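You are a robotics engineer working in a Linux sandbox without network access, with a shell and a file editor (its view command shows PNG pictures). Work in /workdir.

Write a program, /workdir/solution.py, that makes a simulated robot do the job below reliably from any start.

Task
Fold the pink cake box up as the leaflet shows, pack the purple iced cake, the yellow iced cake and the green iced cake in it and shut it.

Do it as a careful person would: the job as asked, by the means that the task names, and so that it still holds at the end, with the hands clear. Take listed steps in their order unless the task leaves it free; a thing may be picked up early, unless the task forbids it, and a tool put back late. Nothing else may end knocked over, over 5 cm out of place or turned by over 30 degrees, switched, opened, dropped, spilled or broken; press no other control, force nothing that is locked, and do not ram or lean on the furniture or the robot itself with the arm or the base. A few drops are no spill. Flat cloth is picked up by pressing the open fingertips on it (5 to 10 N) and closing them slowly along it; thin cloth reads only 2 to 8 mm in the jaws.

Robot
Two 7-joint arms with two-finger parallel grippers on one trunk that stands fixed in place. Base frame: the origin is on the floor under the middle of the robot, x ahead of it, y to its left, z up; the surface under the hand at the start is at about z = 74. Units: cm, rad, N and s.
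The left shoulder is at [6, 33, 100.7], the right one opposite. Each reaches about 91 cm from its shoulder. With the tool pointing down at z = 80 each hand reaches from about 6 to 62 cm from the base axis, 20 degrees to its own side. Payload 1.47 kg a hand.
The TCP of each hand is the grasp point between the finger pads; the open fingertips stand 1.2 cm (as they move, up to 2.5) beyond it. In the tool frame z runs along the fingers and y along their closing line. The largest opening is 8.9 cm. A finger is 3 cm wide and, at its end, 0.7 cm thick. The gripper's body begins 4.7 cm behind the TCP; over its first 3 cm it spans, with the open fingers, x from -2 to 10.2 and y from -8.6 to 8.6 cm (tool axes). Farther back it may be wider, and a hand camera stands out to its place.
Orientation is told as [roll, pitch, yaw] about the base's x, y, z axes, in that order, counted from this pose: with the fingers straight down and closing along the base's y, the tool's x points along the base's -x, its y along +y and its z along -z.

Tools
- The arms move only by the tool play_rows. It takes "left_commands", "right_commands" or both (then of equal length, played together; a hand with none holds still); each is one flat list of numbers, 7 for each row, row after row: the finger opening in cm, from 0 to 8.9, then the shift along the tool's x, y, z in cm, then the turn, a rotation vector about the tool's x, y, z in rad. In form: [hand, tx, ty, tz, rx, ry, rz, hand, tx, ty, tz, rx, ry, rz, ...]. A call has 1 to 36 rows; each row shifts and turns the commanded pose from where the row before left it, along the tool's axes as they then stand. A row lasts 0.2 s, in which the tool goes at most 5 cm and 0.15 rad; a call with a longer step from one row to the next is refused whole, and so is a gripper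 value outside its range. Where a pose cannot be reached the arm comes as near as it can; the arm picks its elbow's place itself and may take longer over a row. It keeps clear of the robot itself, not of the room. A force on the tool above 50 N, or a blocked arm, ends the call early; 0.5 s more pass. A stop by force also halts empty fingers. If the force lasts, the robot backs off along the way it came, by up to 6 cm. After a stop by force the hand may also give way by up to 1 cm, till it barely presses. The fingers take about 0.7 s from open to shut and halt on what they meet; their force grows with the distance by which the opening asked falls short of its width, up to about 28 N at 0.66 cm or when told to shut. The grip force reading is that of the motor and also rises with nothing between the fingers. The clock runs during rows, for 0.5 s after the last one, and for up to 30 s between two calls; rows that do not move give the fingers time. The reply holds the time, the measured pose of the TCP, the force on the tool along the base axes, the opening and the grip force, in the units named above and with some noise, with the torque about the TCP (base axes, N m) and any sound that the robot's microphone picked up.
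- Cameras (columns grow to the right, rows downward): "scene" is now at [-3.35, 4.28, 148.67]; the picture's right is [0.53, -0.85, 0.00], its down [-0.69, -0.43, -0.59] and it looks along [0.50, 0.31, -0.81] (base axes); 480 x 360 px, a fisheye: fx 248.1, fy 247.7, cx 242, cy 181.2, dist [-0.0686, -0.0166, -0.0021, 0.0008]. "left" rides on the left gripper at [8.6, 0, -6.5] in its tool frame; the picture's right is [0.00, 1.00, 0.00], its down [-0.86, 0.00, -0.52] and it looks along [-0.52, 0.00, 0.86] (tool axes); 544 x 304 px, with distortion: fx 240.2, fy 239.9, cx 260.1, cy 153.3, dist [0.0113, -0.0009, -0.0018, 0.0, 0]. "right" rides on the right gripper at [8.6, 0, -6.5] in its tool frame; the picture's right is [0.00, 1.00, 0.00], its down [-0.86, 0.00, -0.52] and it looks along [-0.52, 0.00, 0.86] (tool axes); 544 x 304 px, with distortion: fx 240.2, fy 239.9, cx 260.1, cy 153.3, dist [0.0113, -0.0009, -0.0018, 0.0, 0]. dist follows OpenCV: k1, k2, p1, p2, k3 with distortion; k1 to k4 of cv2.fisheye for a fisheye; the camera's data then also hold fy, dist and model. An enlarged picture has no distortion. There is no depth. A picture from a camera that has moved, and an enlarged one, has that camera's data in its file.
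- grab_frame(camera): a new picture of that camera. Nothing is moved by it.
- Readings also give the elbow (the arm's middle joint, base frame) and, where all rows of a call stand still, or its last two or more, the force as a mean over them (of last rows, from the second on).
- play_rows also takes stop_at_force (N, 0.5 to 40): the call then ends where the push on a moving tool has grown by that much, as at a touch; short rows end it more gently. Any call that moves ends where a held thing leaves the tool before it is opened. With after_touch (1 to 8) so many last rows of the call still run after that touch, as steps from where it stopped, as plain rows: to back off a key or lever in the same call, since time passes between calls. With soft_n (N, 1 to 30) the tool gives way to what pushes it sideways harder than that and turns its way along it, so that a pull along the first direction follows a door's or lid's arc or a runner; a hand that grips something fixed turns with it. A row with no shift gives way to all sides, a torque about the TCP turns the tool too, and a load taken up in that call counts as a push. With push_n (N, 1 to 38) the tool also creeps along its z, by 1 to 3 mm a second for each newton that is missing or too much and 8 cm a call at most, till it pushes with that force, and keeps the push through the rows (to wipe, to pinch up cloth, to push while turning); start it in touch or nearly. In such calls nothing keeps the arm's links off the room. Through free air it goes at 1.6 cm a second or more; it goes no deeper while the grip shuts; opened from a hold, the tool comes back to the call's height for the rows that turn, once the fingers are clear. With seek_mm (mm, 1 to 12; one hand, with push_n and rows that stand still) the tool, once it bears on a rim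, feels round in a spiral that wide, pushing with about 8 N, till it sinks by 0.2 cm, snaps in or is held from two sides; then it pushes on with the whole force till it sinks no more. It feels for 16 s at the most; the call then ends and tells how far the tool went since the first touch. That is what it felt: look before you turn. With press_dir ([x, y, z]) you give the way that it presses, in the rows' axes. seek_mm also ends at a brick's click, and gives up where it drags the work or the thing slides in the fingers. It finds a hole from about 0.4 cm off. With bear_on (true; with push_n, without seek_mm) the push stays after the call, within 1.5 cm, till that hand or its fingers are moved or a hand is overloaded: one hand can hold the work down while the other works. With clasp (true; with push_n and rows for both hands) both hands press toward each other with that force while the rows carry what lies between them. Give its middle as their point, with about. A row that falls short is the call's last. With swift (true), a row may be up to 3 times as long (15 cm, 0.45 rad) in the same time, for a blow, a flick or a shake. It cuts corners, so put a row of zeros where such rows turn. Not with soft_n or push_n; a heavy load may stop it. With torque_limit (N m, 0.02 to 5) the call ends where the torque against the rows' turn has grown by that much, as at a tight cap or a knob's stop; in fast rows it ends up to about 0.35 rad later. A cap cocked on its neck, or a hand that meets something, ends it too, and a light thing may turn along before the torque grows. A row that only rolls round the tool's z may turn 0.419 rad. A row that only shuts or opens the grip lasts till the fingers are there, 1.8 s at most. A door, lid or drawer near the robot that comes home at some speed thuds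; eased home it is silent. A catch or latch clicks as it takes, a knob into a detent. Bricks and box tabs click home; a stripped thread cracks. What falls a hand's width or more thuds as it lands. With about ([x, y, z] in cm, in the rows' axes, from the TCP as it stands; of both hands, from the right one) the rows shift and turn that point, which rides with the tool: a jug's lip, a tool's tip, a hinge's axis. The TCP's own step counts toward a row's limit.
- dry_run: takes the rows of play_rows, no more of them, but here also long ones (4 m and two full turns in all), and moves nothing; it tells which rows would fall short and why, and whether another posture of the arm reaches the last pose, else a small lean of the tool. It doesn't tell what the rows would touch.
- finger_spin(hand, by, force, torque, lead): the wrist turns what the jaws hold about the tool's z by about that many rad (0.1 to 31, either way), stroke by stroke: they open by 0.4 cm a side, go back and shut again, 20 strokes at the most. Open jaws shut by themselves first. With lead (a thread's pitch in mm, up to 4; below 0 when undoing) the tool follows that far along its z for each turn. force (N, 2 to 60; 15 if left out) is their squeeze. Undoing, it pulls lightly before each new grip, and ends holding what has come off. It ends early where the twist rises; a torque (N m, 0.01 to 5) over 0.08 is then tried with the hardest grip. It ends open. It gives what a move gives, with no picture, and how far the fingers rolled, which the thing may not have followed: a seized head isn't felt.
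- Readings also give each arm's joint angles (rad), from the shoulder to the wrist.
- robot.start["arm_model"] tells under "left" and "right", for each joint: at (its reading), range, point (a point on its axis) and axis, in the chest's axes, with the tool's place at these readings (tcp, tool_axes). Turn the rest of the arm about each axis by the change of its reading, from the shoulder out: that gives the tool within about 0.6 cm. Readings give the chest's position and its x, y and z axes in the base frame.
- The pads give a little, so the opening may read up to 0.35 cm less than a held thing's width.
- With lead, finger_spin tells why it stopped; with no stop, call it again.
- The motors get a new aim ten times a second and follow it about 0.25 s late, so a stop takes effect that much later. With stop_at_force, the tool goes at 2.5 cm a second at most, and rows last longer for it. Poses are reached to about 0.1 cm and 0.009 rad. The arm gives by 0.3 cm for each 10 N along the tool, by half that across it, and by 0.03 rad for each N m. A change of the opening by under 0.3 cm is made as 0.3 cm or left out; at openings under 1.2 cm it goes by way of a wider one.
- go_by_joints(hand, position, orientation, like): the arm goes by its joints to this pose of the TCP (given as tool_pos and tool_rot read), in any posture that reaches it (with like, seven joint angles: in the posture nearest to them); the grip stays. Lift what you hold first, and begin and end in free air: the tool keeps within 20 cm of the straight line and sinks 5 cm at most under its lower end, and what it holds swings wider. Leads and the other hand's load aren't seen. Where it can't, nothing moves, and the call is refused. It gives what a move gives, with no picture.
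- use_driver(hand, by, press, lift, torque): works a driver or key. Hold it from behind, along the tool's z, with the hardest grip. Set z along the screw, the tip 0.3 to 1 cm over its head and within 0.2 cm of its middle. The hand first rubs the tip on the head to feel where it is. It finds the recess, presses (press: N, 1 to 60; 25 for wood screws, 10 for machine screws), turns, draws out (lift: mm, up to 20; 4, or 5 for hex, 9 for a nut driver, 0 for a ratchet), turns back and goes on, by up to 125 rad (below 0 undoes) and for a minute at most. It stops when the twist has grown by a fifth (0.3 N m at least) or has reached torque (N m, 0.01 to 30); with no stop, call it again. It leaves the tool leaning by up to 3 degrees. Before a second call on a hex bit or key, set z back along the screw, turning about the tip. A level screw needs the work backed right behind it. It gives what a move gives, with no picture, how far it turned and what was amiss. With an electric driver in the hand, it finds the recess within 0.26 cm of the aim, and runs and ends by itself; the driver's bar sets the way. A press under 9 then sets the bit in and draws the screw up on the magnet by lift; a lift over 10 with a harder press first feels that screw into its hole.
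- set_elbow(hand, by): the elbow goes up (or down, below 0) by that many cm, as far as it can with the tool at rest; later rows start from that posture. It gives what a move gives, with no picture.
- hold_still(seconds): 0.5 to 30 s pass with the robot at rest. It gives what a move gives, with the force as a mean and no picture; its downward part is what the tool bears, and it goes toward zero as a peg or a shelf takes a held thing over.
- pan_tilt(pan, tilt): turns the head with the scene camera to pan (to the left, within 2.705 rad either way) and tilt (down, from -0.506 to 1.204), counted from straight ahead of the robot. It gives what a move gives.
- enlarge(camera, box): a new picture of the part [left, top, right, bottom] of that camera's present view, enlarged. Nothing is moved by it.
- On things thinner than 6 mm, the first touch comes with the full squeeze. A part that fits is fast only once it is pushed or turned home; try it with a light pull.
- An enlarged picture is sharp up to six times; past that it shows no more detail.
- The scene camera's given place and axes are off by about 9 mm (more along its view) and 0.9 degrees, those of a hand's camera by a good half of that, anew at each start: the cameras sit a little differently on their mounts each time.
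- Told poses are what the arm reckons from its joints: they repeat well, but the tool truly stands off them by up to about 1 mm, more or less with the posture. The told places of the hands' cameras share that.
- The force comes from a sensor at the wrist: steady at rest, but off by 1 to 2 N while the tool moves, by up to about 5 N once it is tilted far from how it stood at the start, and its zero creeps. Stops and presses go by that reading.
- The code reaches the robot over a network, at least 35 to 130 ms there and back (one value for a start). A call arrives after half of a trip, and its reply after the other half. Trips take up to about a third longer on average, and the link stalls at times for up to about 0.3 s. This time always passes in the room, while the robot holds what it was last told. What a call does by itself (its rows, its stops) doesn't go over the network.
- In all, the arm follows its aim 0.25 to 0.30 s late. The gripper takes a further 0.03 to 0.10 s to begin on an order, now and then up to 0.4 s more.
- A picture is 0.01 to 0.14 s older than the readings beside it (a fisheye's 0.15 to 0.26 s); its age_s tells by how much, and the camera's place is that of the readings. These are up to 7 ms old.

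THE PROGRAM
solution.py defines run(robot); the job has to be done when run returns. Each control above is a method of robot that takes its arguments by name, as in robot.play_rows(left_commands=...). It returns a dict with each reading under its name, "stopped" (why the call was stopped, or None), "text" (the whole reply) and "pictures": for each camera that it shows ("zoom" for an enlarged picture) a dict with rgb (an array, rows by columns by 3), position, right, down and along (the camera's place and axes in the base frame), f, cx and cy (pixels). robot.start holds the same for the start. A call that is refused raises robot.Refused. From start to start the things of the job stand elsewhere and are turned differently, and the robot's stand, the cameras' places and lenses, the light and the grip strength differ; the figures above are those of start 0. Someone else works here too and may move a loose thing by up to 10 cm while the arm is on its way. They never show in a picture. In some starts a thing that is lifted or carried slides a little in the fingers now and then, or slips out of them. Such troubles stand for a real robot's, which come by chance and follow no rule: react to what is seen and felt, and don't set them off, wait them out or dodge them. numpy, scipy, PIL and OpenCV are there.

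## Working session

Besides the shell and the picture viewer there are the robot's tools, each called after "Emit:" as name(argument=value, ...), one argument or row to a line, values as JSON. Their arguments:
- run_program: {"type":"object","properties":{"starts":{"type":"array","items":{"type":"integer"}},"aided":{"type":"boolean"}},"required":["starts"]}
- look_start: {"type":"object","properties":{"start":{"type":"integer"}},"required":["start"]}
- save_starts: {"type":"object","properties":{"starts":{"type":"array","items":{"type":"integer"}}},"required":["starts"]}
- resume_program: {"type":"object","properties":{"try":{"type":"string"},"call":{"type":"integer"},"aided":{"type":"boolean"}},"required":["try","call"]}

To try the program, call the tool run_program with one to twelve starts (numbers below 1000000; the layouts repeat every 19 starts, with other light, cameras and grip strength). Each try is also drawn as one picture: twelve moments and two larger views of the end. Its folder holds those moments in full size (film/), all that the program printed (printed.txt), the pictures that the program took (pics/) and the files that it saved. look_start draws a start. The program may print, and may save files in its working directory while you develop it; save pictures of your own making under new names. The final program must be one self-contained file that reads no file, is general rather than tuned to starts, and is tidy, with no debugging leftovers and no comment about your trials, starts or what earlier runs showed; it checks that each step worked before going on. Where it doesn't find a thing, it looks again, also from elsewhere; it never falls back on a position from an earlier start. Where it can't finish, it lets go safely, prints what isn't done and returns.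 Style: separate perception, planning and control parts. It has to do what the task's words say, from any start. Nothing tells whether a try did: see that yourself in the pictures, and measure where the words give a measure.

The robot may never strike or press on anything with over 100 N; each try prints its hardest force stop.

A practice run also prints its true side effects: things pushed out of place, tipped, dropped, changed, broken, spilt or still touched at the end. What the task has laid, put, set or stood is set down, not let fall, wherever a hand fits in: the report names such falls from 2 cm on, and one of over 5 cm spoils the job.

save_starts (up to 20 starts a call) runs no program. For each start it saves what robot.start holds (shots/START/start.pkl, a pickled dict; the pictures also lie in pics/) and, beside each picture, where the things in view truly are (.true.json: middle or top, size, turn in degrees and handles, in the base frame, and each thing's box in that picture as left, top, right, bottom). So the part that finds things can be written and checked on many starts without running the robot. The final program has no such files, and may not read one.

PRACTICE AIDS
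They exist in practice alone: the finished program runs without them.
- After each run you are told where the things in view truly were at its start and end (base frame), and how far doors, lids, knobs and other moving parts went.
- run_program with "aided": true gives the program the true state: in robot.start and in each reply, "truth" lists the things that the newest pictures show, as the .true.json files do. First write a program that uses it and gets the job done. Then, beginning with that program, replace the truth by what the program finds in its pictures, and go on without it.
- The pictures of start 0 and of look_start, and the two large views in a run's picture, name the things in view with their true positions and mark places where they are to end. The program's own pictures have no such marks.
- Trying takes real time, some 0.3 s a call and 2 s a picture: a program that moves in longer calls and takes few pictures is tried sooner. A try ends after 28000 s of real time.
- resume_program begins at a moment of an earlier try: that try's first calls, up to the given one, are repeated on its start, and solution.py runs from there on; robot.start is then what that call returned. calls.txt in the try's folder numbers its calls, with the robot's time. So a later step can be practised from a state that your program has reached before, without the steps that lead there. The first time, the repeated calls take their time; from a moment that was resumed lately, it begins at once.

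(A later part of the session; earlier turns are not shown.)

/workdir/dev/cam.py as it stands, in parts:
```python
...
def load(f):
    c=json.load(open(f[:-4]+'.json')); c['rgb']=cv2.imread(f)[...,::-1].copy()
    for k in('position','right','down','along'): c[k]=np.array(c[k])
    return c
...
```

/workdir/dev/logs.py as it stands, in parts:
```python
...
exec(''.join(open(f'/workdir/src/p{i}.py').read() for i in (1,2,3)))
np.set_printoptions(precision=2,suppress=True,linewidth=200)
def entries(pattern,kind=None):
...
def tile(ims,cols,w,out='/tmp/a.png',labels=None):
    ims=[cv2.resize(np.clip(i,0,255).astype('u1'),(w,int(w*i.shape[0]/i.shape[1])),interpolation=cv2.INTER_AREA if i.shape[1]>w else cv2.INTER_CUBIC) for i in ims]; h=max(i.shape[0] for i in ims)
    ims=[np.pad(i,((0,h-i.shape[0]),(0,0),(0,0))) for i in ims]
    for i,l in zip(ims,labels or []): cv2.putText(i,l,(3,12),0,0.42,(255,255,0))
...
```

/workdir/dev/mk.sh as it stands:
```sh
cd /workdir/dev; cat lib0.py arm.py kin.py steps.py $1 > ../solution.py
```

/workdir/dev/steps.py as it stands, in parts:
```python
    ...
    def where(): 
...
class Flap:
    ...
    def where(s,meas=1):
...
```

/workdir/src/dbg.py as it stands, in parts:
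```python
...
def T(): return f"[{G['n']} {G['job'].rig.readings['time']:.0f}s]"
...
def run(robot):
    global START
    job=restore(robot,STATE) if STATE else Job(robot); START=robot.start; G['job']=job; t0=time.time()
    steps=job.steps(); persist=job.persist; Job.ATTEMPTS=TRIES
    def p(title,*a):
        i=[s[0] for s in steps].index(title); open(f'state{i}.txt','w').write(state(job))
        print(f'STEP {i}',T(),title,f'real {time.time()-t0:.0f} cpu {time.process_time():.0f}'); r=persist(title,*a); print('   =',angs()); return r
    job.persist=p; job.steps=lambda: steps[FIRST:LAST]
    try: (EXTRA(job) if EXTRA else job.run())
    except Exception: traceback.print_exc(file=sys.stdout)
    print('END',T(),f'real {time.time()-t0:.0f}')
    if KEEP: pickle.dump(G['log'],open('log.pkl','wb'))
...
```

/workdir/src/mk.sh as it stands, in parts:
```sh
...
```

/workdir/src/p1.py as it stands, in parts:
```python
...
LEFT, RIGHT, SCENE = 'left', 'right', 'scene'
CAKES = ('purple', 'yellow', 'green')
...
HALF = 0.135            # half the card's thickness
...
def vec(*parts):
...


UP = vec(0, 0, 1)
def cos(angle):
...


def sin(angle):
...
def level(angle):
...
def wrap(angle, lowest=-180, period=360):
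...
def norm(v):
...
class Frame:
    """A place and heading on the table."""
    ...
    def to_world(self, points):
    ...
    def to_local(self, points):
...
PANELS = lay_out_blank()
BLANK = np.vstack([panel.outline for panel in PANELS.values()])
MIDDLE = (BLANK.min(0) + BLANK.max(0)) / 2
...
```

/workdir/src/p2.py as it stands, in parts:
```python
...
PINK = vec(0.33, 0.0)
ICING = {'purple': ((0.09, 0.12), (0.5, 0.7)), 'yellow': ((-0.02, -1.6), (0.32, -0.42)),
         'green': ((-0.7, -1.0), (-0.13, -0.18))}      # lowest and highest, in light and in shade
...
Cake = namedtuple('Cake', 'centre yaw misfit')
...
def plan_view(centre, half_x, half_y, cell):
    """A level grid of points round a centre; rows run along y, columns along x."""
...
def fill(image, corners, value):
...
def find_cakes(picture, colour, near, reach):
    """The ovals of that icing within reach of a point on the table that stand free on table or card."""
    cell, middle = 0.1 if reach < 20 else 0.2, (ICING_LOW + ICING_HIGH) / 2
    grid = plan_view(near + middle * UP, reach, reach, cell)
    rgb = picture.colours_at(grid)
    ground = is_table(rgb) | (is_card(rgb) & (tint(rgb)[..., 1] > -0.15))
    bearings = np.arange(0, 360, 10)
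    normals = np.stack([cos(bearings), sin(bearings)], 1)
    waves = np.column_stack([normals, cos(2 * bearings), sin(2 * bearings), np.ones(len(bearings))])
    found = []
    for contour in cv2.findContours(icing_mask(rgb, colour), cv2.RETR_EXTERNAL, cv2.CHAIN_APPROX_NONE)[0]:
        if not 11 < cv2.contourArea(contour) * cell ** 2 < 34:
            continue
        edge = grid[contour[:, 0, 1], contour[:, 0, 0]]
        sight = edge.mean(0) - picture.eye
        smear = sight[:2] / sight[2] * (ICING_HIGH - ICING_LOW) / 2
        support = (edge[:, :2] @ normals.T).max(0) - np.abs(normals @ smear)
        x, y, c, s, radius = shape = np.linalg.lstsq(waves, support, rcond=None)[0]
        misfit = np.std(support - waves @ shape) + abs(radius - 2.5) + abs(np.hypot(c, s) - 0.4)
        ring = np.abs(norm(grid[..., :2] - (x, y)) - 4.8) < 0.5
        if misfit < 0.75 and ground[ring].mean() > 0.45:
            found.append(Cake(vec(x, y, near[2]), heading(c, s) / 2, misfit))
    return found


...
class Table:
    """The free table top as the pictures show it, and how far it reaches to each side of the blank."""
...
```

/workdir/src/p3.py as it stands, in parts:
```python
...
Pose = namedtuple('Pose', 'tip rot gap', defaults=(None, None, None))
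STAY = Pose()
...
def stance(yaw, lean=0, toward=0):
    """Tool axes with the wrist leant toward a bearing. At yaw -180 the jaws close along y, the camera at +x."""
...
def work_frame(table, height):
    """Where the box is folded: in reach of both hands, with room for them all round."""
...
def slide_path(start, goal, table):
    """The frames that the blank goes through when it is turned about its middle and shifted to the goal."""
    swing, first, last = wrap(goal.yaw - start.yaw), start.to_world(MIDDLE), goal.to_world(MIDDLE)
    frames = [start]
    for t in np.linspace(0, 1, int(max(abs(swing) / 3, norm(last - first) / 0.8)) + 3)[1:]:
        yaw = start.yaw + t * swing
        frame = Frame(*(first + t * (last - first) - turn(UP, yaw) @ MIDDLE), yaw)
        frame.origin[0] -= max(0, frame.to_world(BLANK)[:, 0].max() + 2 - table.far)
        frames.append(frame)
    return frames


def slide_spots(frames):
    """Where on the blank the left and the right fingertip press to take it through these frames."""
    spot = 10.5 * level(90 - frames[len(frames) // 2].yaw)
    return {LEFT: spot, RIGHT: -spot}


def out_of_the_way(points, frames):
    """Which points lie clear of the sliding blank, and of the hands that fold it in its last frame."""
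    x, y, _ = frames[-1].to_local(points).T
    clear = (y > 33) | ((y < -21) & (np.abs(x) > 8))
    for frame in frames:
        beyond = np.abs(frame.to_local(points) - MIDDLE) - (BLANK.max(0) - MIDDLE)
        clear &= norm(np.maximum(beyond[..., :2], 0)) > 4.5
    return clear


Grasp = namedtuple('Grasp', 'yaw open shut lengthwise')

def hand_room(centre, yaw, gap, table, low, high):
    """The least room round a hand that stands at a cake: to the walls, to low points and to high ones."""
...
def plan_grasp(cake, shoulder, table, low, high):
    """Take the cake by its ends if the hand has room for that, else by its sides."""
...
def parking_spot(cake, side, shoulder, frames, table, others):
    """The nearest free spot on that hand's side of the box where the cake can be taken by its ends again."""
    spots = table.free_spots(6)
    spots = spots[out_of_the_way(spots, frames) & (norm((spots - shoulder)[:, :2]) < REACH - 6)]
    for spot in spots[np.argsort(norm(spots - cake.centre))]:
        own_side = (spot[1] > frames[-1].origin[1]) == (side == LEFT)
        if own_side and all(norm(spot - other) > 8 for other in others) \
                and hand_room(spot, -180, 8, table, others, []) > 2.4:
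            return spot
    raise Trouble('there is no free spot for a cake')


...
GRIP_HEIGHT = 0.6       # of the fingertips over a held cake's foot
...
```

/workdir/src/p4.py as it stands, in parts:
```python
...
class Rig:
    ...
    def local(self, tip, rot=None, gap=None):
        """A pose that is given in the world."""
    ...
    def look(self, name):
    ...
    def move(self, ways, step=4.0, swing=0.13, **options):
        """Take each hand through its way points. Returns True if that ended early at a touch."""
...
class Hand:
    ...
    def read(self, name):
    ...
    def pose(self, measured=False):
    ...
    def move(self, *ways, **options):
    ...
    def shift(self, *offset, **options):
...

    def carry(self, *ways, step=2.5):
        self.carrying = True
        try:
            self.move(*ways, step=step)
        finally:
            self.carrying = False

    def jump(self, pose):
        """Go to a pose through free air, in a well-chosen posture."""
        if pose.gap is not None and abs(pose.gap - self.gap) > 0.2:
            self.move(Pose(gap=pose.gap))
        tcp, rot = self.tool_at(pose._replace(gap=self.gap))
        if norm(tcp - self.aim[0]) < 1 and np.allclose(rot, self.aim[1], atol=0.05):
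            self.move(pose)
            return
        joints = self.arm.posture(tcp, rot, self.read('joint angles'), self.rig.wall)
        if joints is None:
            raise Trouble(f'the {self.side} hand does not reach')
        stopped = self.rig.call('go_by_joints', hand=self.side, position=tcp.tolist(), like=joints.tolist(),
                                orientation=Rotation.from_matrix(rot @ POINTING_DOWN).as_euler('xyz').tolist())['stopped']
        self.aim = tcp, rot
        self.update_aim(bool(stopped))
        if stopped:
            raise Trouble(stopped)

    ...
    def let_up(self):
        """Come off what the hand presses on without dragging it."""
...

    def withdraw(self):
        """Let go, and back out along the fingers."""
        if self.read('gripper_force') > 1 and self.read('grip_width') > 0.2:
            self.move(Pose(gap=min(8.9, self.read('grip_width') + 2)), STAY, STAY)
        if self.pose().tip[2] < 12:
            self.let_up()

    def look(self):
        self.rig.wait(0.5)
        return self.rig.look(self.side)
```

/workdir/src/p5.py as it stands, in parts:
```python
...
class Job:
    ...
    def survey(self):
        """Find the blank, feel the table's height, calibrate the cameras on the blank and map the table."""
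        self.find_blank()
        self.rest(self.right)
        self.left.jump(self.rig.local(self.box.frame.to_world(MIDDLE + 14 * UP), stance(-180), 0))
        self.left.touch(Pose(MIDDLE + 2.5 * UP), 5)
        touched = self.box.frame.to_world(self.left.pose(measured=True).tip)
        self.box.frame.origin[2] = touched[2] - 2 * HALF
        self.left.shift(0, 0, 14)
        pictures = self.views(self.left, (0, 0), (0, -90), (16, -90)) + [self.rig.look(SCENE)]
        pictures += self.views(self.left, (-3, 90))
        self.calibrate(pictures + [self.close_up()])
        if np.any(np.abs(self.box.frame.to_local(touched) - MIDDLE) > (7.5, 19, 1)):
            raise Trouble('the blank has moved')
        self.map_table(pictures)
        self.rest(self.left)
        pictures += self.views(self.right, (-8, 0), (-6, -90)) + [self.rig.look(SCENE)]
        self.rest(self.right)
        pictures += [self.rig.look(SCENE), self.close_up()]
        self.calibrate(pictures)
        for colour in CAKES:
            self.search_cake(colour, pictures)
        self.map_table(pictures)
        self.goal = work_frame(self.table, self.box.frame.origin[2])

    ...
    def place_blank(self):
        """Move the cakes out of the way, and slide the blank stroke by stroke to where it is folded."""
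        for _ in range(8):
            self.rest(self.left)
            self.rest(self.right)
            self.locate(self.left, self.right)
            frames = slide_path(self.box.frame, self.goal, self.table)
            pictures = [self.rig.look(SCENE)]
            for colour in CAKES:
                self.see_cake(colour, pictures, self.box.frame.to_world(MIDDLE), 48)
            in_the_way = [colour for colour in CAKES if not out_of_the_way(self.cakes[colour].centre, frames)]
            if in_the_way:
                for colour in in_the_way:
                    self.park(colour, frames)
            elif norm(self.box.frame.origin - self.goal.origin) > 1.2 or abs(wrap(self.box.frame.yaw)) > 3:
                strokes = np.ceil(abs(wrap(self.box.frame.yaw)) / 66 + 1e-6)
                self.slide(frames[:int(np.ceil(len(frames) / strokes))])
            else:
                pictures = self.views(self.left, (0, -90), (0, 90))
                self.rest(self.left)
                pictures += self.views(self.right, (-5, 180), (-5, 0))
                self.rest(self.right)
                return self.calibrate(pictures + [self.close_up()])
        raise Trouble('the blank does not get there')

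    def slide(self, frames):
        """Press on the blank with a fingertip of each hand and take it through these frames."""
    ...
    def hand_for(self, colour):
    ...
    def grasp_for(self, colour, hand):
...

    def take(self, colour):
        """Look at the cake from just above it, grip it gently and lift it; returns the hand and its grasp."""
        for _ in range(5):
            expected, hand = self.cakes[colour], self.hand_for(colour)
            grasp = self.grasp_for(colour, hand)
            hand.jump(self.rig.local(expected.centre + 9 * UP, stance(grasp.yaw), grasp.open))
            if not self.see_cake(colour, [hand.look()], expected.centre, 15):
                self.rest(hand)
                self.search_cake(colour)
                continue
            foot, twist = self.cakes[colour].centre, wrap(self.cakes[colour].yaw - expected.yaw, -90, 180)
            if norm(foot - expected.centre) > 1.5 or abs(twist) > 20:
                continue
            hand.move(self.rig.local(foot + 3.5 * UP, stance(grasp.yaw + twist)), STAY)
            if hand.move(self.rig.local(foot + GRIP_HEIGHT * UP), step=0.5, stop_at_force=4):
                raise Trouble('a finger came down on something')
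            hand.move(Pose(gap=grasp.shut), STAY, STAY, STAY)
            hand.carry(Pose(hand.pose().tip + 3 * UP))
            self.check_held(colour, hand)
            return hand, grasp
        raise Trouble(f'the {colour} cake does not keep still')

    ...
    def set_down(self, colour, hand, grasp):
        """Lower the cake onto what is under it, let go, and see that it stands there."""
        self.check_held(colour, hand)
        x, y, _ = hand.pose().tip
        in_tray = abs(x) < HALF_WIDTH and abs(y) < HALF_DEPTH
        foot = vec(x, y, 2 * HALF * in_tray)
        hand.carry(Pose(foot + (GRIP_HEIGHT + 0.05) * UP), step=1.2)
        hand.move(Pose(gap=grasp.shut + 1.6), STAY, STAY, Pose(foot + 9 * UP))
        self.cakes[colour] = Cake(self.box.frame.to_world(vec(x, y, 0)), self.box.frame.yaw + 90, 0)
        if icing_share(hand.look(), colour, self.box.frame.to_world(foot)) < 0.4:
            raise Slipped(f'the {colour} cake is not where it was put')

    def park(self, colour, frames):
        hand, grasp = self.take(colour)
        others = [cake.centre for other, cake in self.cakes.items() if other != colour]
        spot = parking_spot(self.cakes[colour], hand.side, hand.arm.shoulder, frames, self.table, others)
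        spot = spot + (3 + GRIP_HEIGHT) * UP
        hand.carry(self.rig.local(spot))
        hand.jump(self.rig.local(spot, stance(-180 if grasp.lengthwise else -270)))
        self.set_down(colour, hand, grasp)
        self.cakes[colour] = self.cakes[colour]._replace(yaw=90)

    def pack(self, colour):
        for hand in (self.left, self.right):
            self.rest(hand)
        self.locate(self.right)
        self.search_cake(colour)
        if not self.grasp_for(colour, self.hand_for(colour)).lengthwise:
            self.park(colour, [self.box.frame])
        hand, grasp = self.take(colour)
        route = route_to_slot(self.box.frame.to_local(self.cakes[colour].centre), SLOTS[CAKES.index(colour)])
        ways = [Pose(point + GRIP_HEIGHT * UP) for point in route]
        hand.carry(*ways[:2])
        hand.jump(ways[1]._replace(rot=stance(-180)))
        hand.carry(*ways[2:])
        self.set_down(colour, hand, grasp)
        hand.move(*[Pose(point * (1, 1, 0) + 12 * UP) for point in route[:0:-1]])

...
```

```bash
cd /workdir; cat > dev/ed.py <<'E'
import sys
def sub(f,a,b,n=1):
    p=f'/workdir/src/{f}.py'; s=open(p).read()
    assert s.count(a)>=1,('NOT FOUND',f,a[:70])
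    assert n==0 or s.count(a)==n,('COUNT',s.count(a),f,a[:70])
    open(p,'w').write(s.replace(a,b))
def between(f,a,z,b):
    p=f'/workdir/src/{f}.py'; s=open(p).read(); i=s.index(a); j=s.index(z,i+1) if z else len(s)
    open(p,'w').write(s[:i]+b+s[j:])
E
python3 - <<'E'
exec(open('/workdir/dev/ed.py').read())
sub('p2',"(0.32, -0.42)","(0.32, -0.48)")
sub('p2',"misfit < 0.75","misfit < 0.85")
sub('p3','''    """The frames that the blank goes through when it is turned about its middle and shifted to the goal."""''','''    """The frames that the blank goes through: it shifts to the goal early, while it turns about its middle."""''')
sub('p3',"norm(last - first) / 0.8)) + 3)","norm(last - first) / 0.4)) + 3)")
sub('p3',"first + t * (last - first)","first + min(1, 2.5 * t) * (last - first)")
between('p3',"def out_of_the_way","Grasp = ",'''def out_of_the_way(points, frames):
    """Which points lie clear of the sliding blank, and of the hands that fold it in its last frame."""
    x, y, _ = frames[-1].to_local(points).T
    clear = (y > 33) | ((y < -21) & (np.abs(x) > 8))
    bearings = level(0)[:, None] * cos(np.arange(0, 360, 10)) + level(90)[:, None] * sin(np.arange(0, 360, 10))
    for frame in frames:
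        clear &= (frame.to_local(points) @ bearings - (BLANK @ bearings).max(0)).max(-1) > 4.2
    return clear


''')
sub('p3',"def slide_spots(frames):",'''def first_stroke(frames):
    """As many of the frames as the hands can turn the blank through without stepping round."""
    strokes = 1 + abs(wrap(frames[-1].yaw - frames[0].yaw)) // 66
    return frames[:int(np.ceil(len(frames) / strokes))]


def slide_spots(frames):''')
sub('p5','''                strokes = np.ceil(abs(wrap(self.box.frame.yaw)) / 66 + 1e-6)
                self.slide(frames[:int(np.ceil(len(frames) / strokes))])
''','''                self.slide(first_stroke(frames))
''')
between('p4',"    def carry(","    def jump(","")
between('p4',"    def withdraw(","    def look(self):",'''    def withdraw(self):
        """Set down what the hand carries, let go, and back out along the fingers."""
        carrying, self.carrying = self.carrying, False
        if carrying:
            self.move(Pose(self.pose().tip * (1, 1, 0) + GRIP_HEIGHT * UP), step=0.4, stop_at_force=3)
        if carrying or (self.read('gripper_force') > 5 and self.read('grip_width') > 0.2):
            self.move(Pose(gap=min(8.9, self.read('grip_width') + 2)), STAY, STAY)
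        if self.pose().tip[2] < 12:
            self.let_up()

''')
sub('p5','''            hand.carry(Pose(hand.pose().tip + 3 * UP))
''','''            hand.carrying = True
            hand.shift(0, 0, 3, step=1.5)
''')
sub('p5','''        hand.carry(Pose(foot + (GRIP_HEIGHT + 0.05) * UP), step=1.2)
''','''        hand.move(Pose(foot + (GRIP_HEIGHT + 0.05) * UP), step=1.2)
        hand.carrying = False
''')
between('p5',"    def park(","    def pack(",'''    def park(self, colour, frames):
        hand, others = self.hand_for(colour), [cake.centre for other, cake in self.cakes.items() if other != colour]
        spot = parking_spot(self.cakes[colour], hand.side, hand.arm.shoulder, frames, self.table, others)
        spot = spot + (3 + GRIP_HEIGHT) * UP
        grasp = self.take(colour, hand)
        hand.move(self.rig.local(spot), step=2.5)
        hand.jump(self.rig.local(spot, stance(-180 if grasp.lengthwise else -270)))
        self.set_down(colour, hand, grasp)
        self.cakes[colour] = self.cakes[colour]._replace(yaw=90)

''')
sub('p5','''    def take(self, colour):
        """Look at the cake from just above it, grip it gently and lift it; returns the hand and its grasp."""
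        for _ in range(5):
            expected, hand = self.cakes[colour], self.hand_for(colour)
            grasp = self.grasp_for(colour, hand)
''','''    def take(self, colour, hand):
        """Look at the cake from just above it, grip it gently and lift it; returns the grasp."""
        for _ in range(5):
            expected, grasp = self.cakes[colour], self.grasp_for(colour, hand)
''')
sub('p5',"            return hand, grasp\n","            return grasp\n")
sub('p5','''        if not self.grasp_for(colour, self.hand_for(colour)).lengthwise:
            self.park(colour, [self.box.frame])
        hand, grasp = self.take(colour)
''','''        hand = self.hand_for(colour)
        if not self.grasp_for(colour, hand).lengthwise:
            self.park(colour, [self.box.frame])
        grasp = self.take(colour, hand)
''')
sub('p5',"hand.carry(*ways[:2])","hand.move(*ways[:2], step=2.5)")
sub('p5',"hand.carry(*ways[2:])","hand.move(*ways[2:], step=2.5)")
sub('p5',"touched[2] - 2 * HALF","touched[2] - 2 * HALF - 0.05")
sub('dbg',"np.set_printoptions(","""_print=print; _f=open('dbg.txt','w',buffering=1) if __name__!='__main__' else None
def print(*a,**k):
    _print(*a,**{**k,'file':_f})
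    if str(a[0]).startswith(('Could','Not done','The box','END')): _print(*a)
np.set_printoptions(""")
sub('dbg',"traceback.print_exc(file=sys.stdout)","traceback.print_exc(file=sys.stdout); traceback.print_exc(file=_f)")
E
python3 /tmp/t4.py '051*' | tail -12
cat > /tmp/t5.py <<'E'
exec(open('/workdir/dev/logs.py').read())
import json
EY={0:(35,60),1:(35,60),3:(25,55),13:(25,55),5:(30,55),7:(35,55),9:(25,50),17:(25,50),18:(25,50),11:(30,60),12:(20,55),14:(25,60),15:(35,50),16:(20,65)}
SH={LEFT:vec(6,33,100.7),RIGHT:vec(6,-33,100.7)}; ims=[]
for k in range(19):
    E,YL=EY.get(k,(30,50)); T={}
    for c in('scene','left','right'):
        for t in json.load(open(f'/workdir/shots/{k}/pics/000_{c}.true.json'))['things']: T.setdefault(t['name'],t)
    b=T['pink cake box']; f=Frame(*b['centre'][:2],74,b['yaw']); t=Table.__new__(Table); t.front,t.far,t.right,t.left=E-.4,E+48,YL-76.4,YL-.7
    g=t.grid=plan_view(f.to_world(MIDDLE),60,70,.25); x,y=g[...,0],g[...,1]
    bl=(x<t.front)|(y>t.left)|((x>t.far)&(y>YL-50)&(y<YL-12))|(x>E+58)|((x>E+17)&(x<E+42)&(y<t.right)&(y>YL-95)); t.room=cv2.distanceTransform((~bl).astype('u1'),cv2.DIST_L2,5)*.25
    cakes={c:Cake(vec(*T[c+' iced cake']['centre'][:2],74),T[c+' iced cake']['yaw'],0) for c in CAKES}
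    goal=work_frame(t,74); fr=slide_path(f,goal,t); out=f'{k} goal {goal.origin[:2]} n={len(fr)}'
    im=np.where(bl[...,None],60,(70,100,160)).astype('u1'); P=lambda p:(p-g[0,0])[...,:2]/.25
    for a in fr: fill(im,P(a.to_world(BLANK)),(200,150,150))
    for a in (f,goal):
        for p in PANELS.values(): cv2.polylines(im,[P(a.to_world(p.outline)).astype('i4')],True,(90,0,0))
    for c in CAKES:
        side=LEFT if cakes[c].centre[1]>f.to_world(MIDDLE)[1] else RIGHT; oth=[v.centre for o,v in cakes.items() if o!=c]; col={'p':(200,0,255),'y':(255,255,0),'g':(0,255,0)}[c[0]]
        gr=plan_grasp(cakes[c],SH[side],t,oth,[]); cv2.ellipse(im,tuple(P(cakes[c].centre).astype(int).tolist()),(12,9),cakes[c].yaw,0,360,col,1)
        out+=f' | {c[0]} {gr.yaw+180:.0f} {"L" if gr.lengthwise else "S"} {hand_room(cakes[c].centre,gr.yaw,gr.open,t,oth,[]):.1f}'
        if not out_of_the_way(cakes[c].centre,fr):
            try: s=parking_spot(cakes[c],side,SH[side],fr,t,oth); cakes[c]=Cake(s,90,0); out+=f' -> {goal.to_local(s)[:2].round()}'
            except Trouble: out+=' NO SPOT'
        cv2.ellipse(im,tuple(P(cakes[c].centre).astype(int).tolist()),(12,9),cakes[c].yaw,0,360,col,-1)
    print(out); ims.append(im[50:450,80:400].transpose(1,0,2)[::-1,::-1].copy())
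tile(ims,5,380,labels=[str(k) for k in range(19)])
E
python3 /tmp/t5.py
```

```text
('hand', 'green') 20 mean [-0.1   0.23  7.26  0.3 ] max [ 0.14  0.61 34.65  0.77]
('hand', 'purple') 25 mean [-0.07  0.22  9.82  0.28] max [ 0.12  0.75 35.88  0.74]
('hand', 'yellow') 27 mean [-0.04  0.08  1.24  0.3 ] max [0.05 0.2  4.07 0.39]
('hover', 'green') 2 mean [0.1  0.18 0.51 0.13] max [0.12 0.21 0.94 0.14]
('hover', 'purple') 3 mean [0.07 0.08 0.81 0.1 ] max [0.12 0.15 1.37 0.13]
('hover', 'yellow') 4 mean [-0.01  0.04  1.03  0.19] max [0.04 0.06 2.69 0.22]
('scene', 'green') 36 mean [0.2  0.27 2.2  0.28] max [0.39 0.49 4.99 0.61]
('scene', 'purple') 34 mean [0.37 0.41 3.55 0.2 ] max [0.49 0.59 7.63 0.3 ]
('scene', 'yellow') 34 mean [0.14 0.22 2.83 0.58] max [0.39 0.46 6.24 0.73]
('start', 'green') 18 mean [0.27 1.35 1.47 0.28] max [ 1.71  3.02 10.45  0.38]
('start', 'purple') 13 mean [0.45 1.23 2.14 0.19] max [3.11 3.3  6.59 0.29]
('start', 'yellow') 13 mean [0.75 1.56 3.96 0.68] max [2.63 2.86 7.78 0.83]
0 goal [49.6 11.6] n=30 | p 49 L 5.2 | y 54 L 1.9 | g 58 L 10.6 -> [ 14. -22.]
1 goal [49.6 11.6] n=35 | p 36 L 3.2 | y 51 L 4.1 -> [10. 33.] | g -39 L 28.1 -> [ -9. -22.]
2 goal [47.   2.3] n=30 | p 27 L 1.7 | y -98 L 5.7 | g -49 L 29.7 -> [ -8. -22.]
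3 goal [45.   7.3] n=33 | p -66 L 6.5 | y -88 L 9.6 -> [ 9. 34.] | g 37 L 21.7 -> [ -9. -21.]
4 goal [47.   2.3] n=34 | p 62 L 2.8 -> [-6. 34.] | y 48 L 2.7 -> [ 4. 34.] | g -77 L 24.5 -> [ -9. -22.]
5 goal [47.   7.3] n=37 | p -64 L 1.8 | y -29 L 6.4 | g 19 L 9.2 -> [ 12. -22.]
6 goal [47.   2.3] n=56 | p -56 L 4.2 | y -68 S 1.0 -> [17. 33.] | g -79 L 26.8 -> [ -9. -22.]
7 goal [49.6  7.3] n=27 | p 44 L 4.8 -> [10. 34.] | y -122 L 2.1 | g 54 L 16.4 -> [  9. -21.]
8 goal [47.   2.3] n=37 | p 14 L 3.3 | y -84 L 6.9 -> [12. 34.] | g 37 L 23.0 -> [ -9. -21.]
9 goal [45.   2.3] n=41 | p -58 S 0.8 | y 1 L 7.6 -> [-14.  33.] | g 3 L 27.4 -> [ -9. -22.]
10 goal [47.   2.3] n=30 | p -56 L 5.4 | y -64 L 3.2 | g 70 L 17.5 -> [  9. -22.]
11 goal [47.  11.6] n=36 | p 73 L 2.0 | y 29 L 4.7 | g 80 L 27.9 -> [ -9. -21.]
12 goal [40.   7.3] n=45 | p -53 L 2.3 | y 76 L 7.5 -> [10. 34.] | g 65 L 26.4 -> [ -9. -21.]
13 goal [45.   7.3] n=27 | p -91 L 2.1 | y 13 L 2.3 | g -78 L 24.9 -> [ -9. -22.]
14 goal [45.  11.6] n=31 | p -73 S 2.2 | y -49 L 7.1 | g 40 L 27.7 -> [ -8. -21.]
15 goal [49.6  2.3] n=43 | p -50 L 3.1 | y -64 S 1.6 | g 12 L 3.7 -> [ 19. -22.]
16 goal [40.  16.6] n=40 | p -36 L 2.5 | y 37 L 5.8 -> [13. 33.] | g -77 L 20.8 -> [ -8. -22.]
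17 goal [45.   2.3] n=27 | p -32 L 1.9 | y 8 S 4.0 | g 72 L 9.8 -> [  9. -21.]
18 goal [45.   2.3] n=28 | p 39 L 4.2 -> [ 1. 34.] | y -82 S 1.9 | g -84 L 13.5 -> [  9. -21.]
```

View /tmp/a.png

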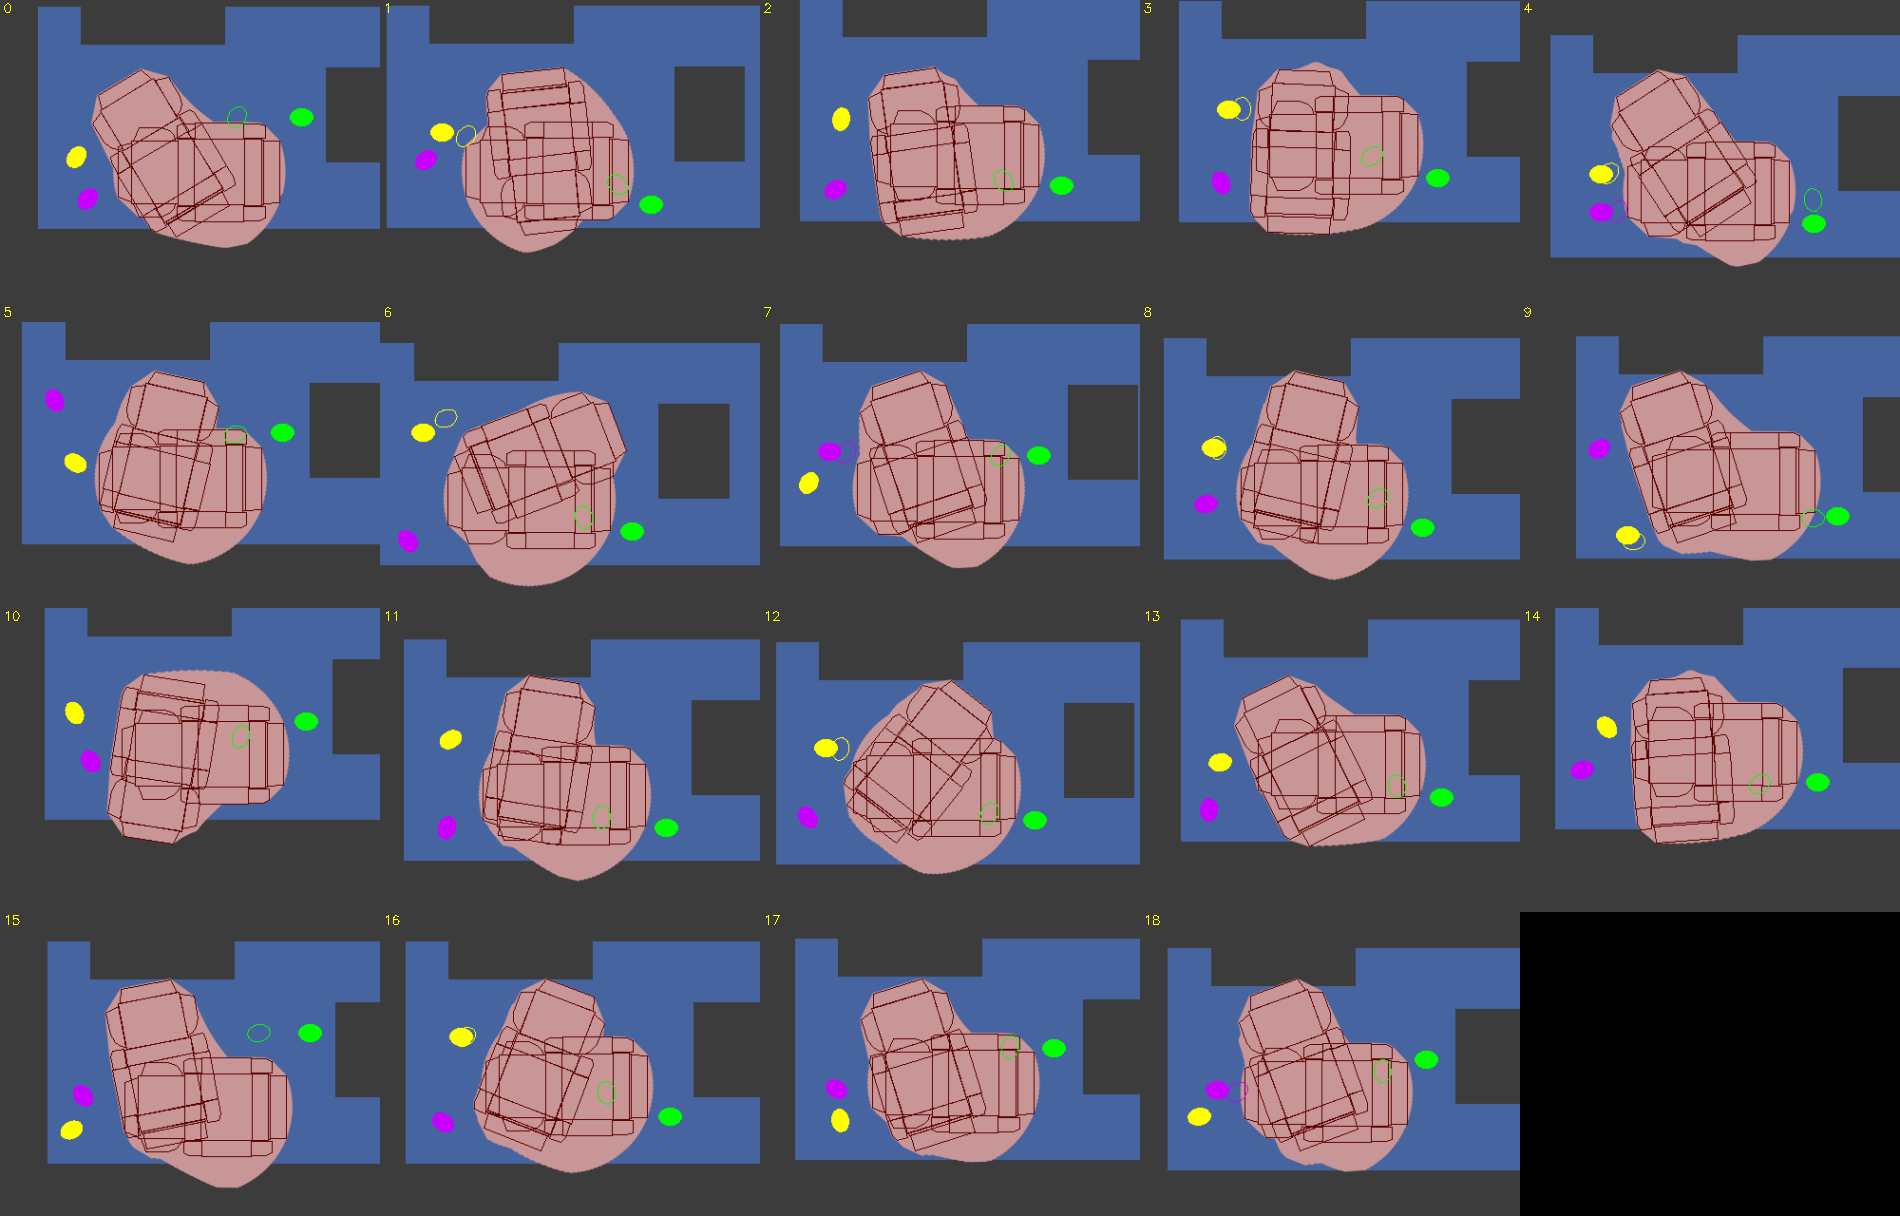

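```bash
cd /workdir; python3 - <<'E'
exec(open('/workdir/dev/ed.py').read())
sub('p2',"((-0.02, -1.6), (0.32, -0.48))","((-0.06, -1.6), (0.32, -0.38))")
between('p3',"def out_of_the_way","Grasp = ",'''def out_of_the_way(points, frames, margin=0.0):
    """Which points lie clear of the sliding blank, and of the hands that fold it in its last frame."""
    x, y, _ = frames[-1].to_local(points).T
    clear = (y > 32.5 + margin) | ((y < -20 - margin) & (np.abs(x) > 7 + margin))
    bearings = np.transpose([level(bearing) for bearing in range(0, 360, 10)])
    for frame in frames:
        clear &= (frame.to_local(points) @ bearings - (BLANK @ bearings).max(0)).max(-1) > 3.8 + margin
    return clear


''')
sub('p3',"out_of_the_way(spots, frames) &","out_of_the_way(spots, frames, 1.5) &")
E
python3 /tmp/t4.py '051*' | grep yellow; python3 /tmp/t5.py | grep -c 'NO SPOT'; src/mk.sh dbg 'TRIES=2'
```

```text
yellow 1.0; yellow 1.0; green 0.95; yellow 0.95; yellow 0.93; green 0.97; purple 0.77; purple 0.75; 
('hand', 'yellow') 27 mean [-0.02  0.08  2.44  0.21] max [0.06 0.19 7.01 0.35]
('hover', 'yellow') 4 mean [0.01 0.04 0.75 0.13] max [0.07 0.08 1.24 0.16]
('scene', 'yellow') 36 mean [0.2  0.29 3.88 0.42] max [ 0.48  0.58 18.89  0.84]
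('start', 'yellow') 17 mean [0.61 1.5  3.63 0.48] max [2.73 2.95 8.12 0.72]
0
1627 ../solution.py
```

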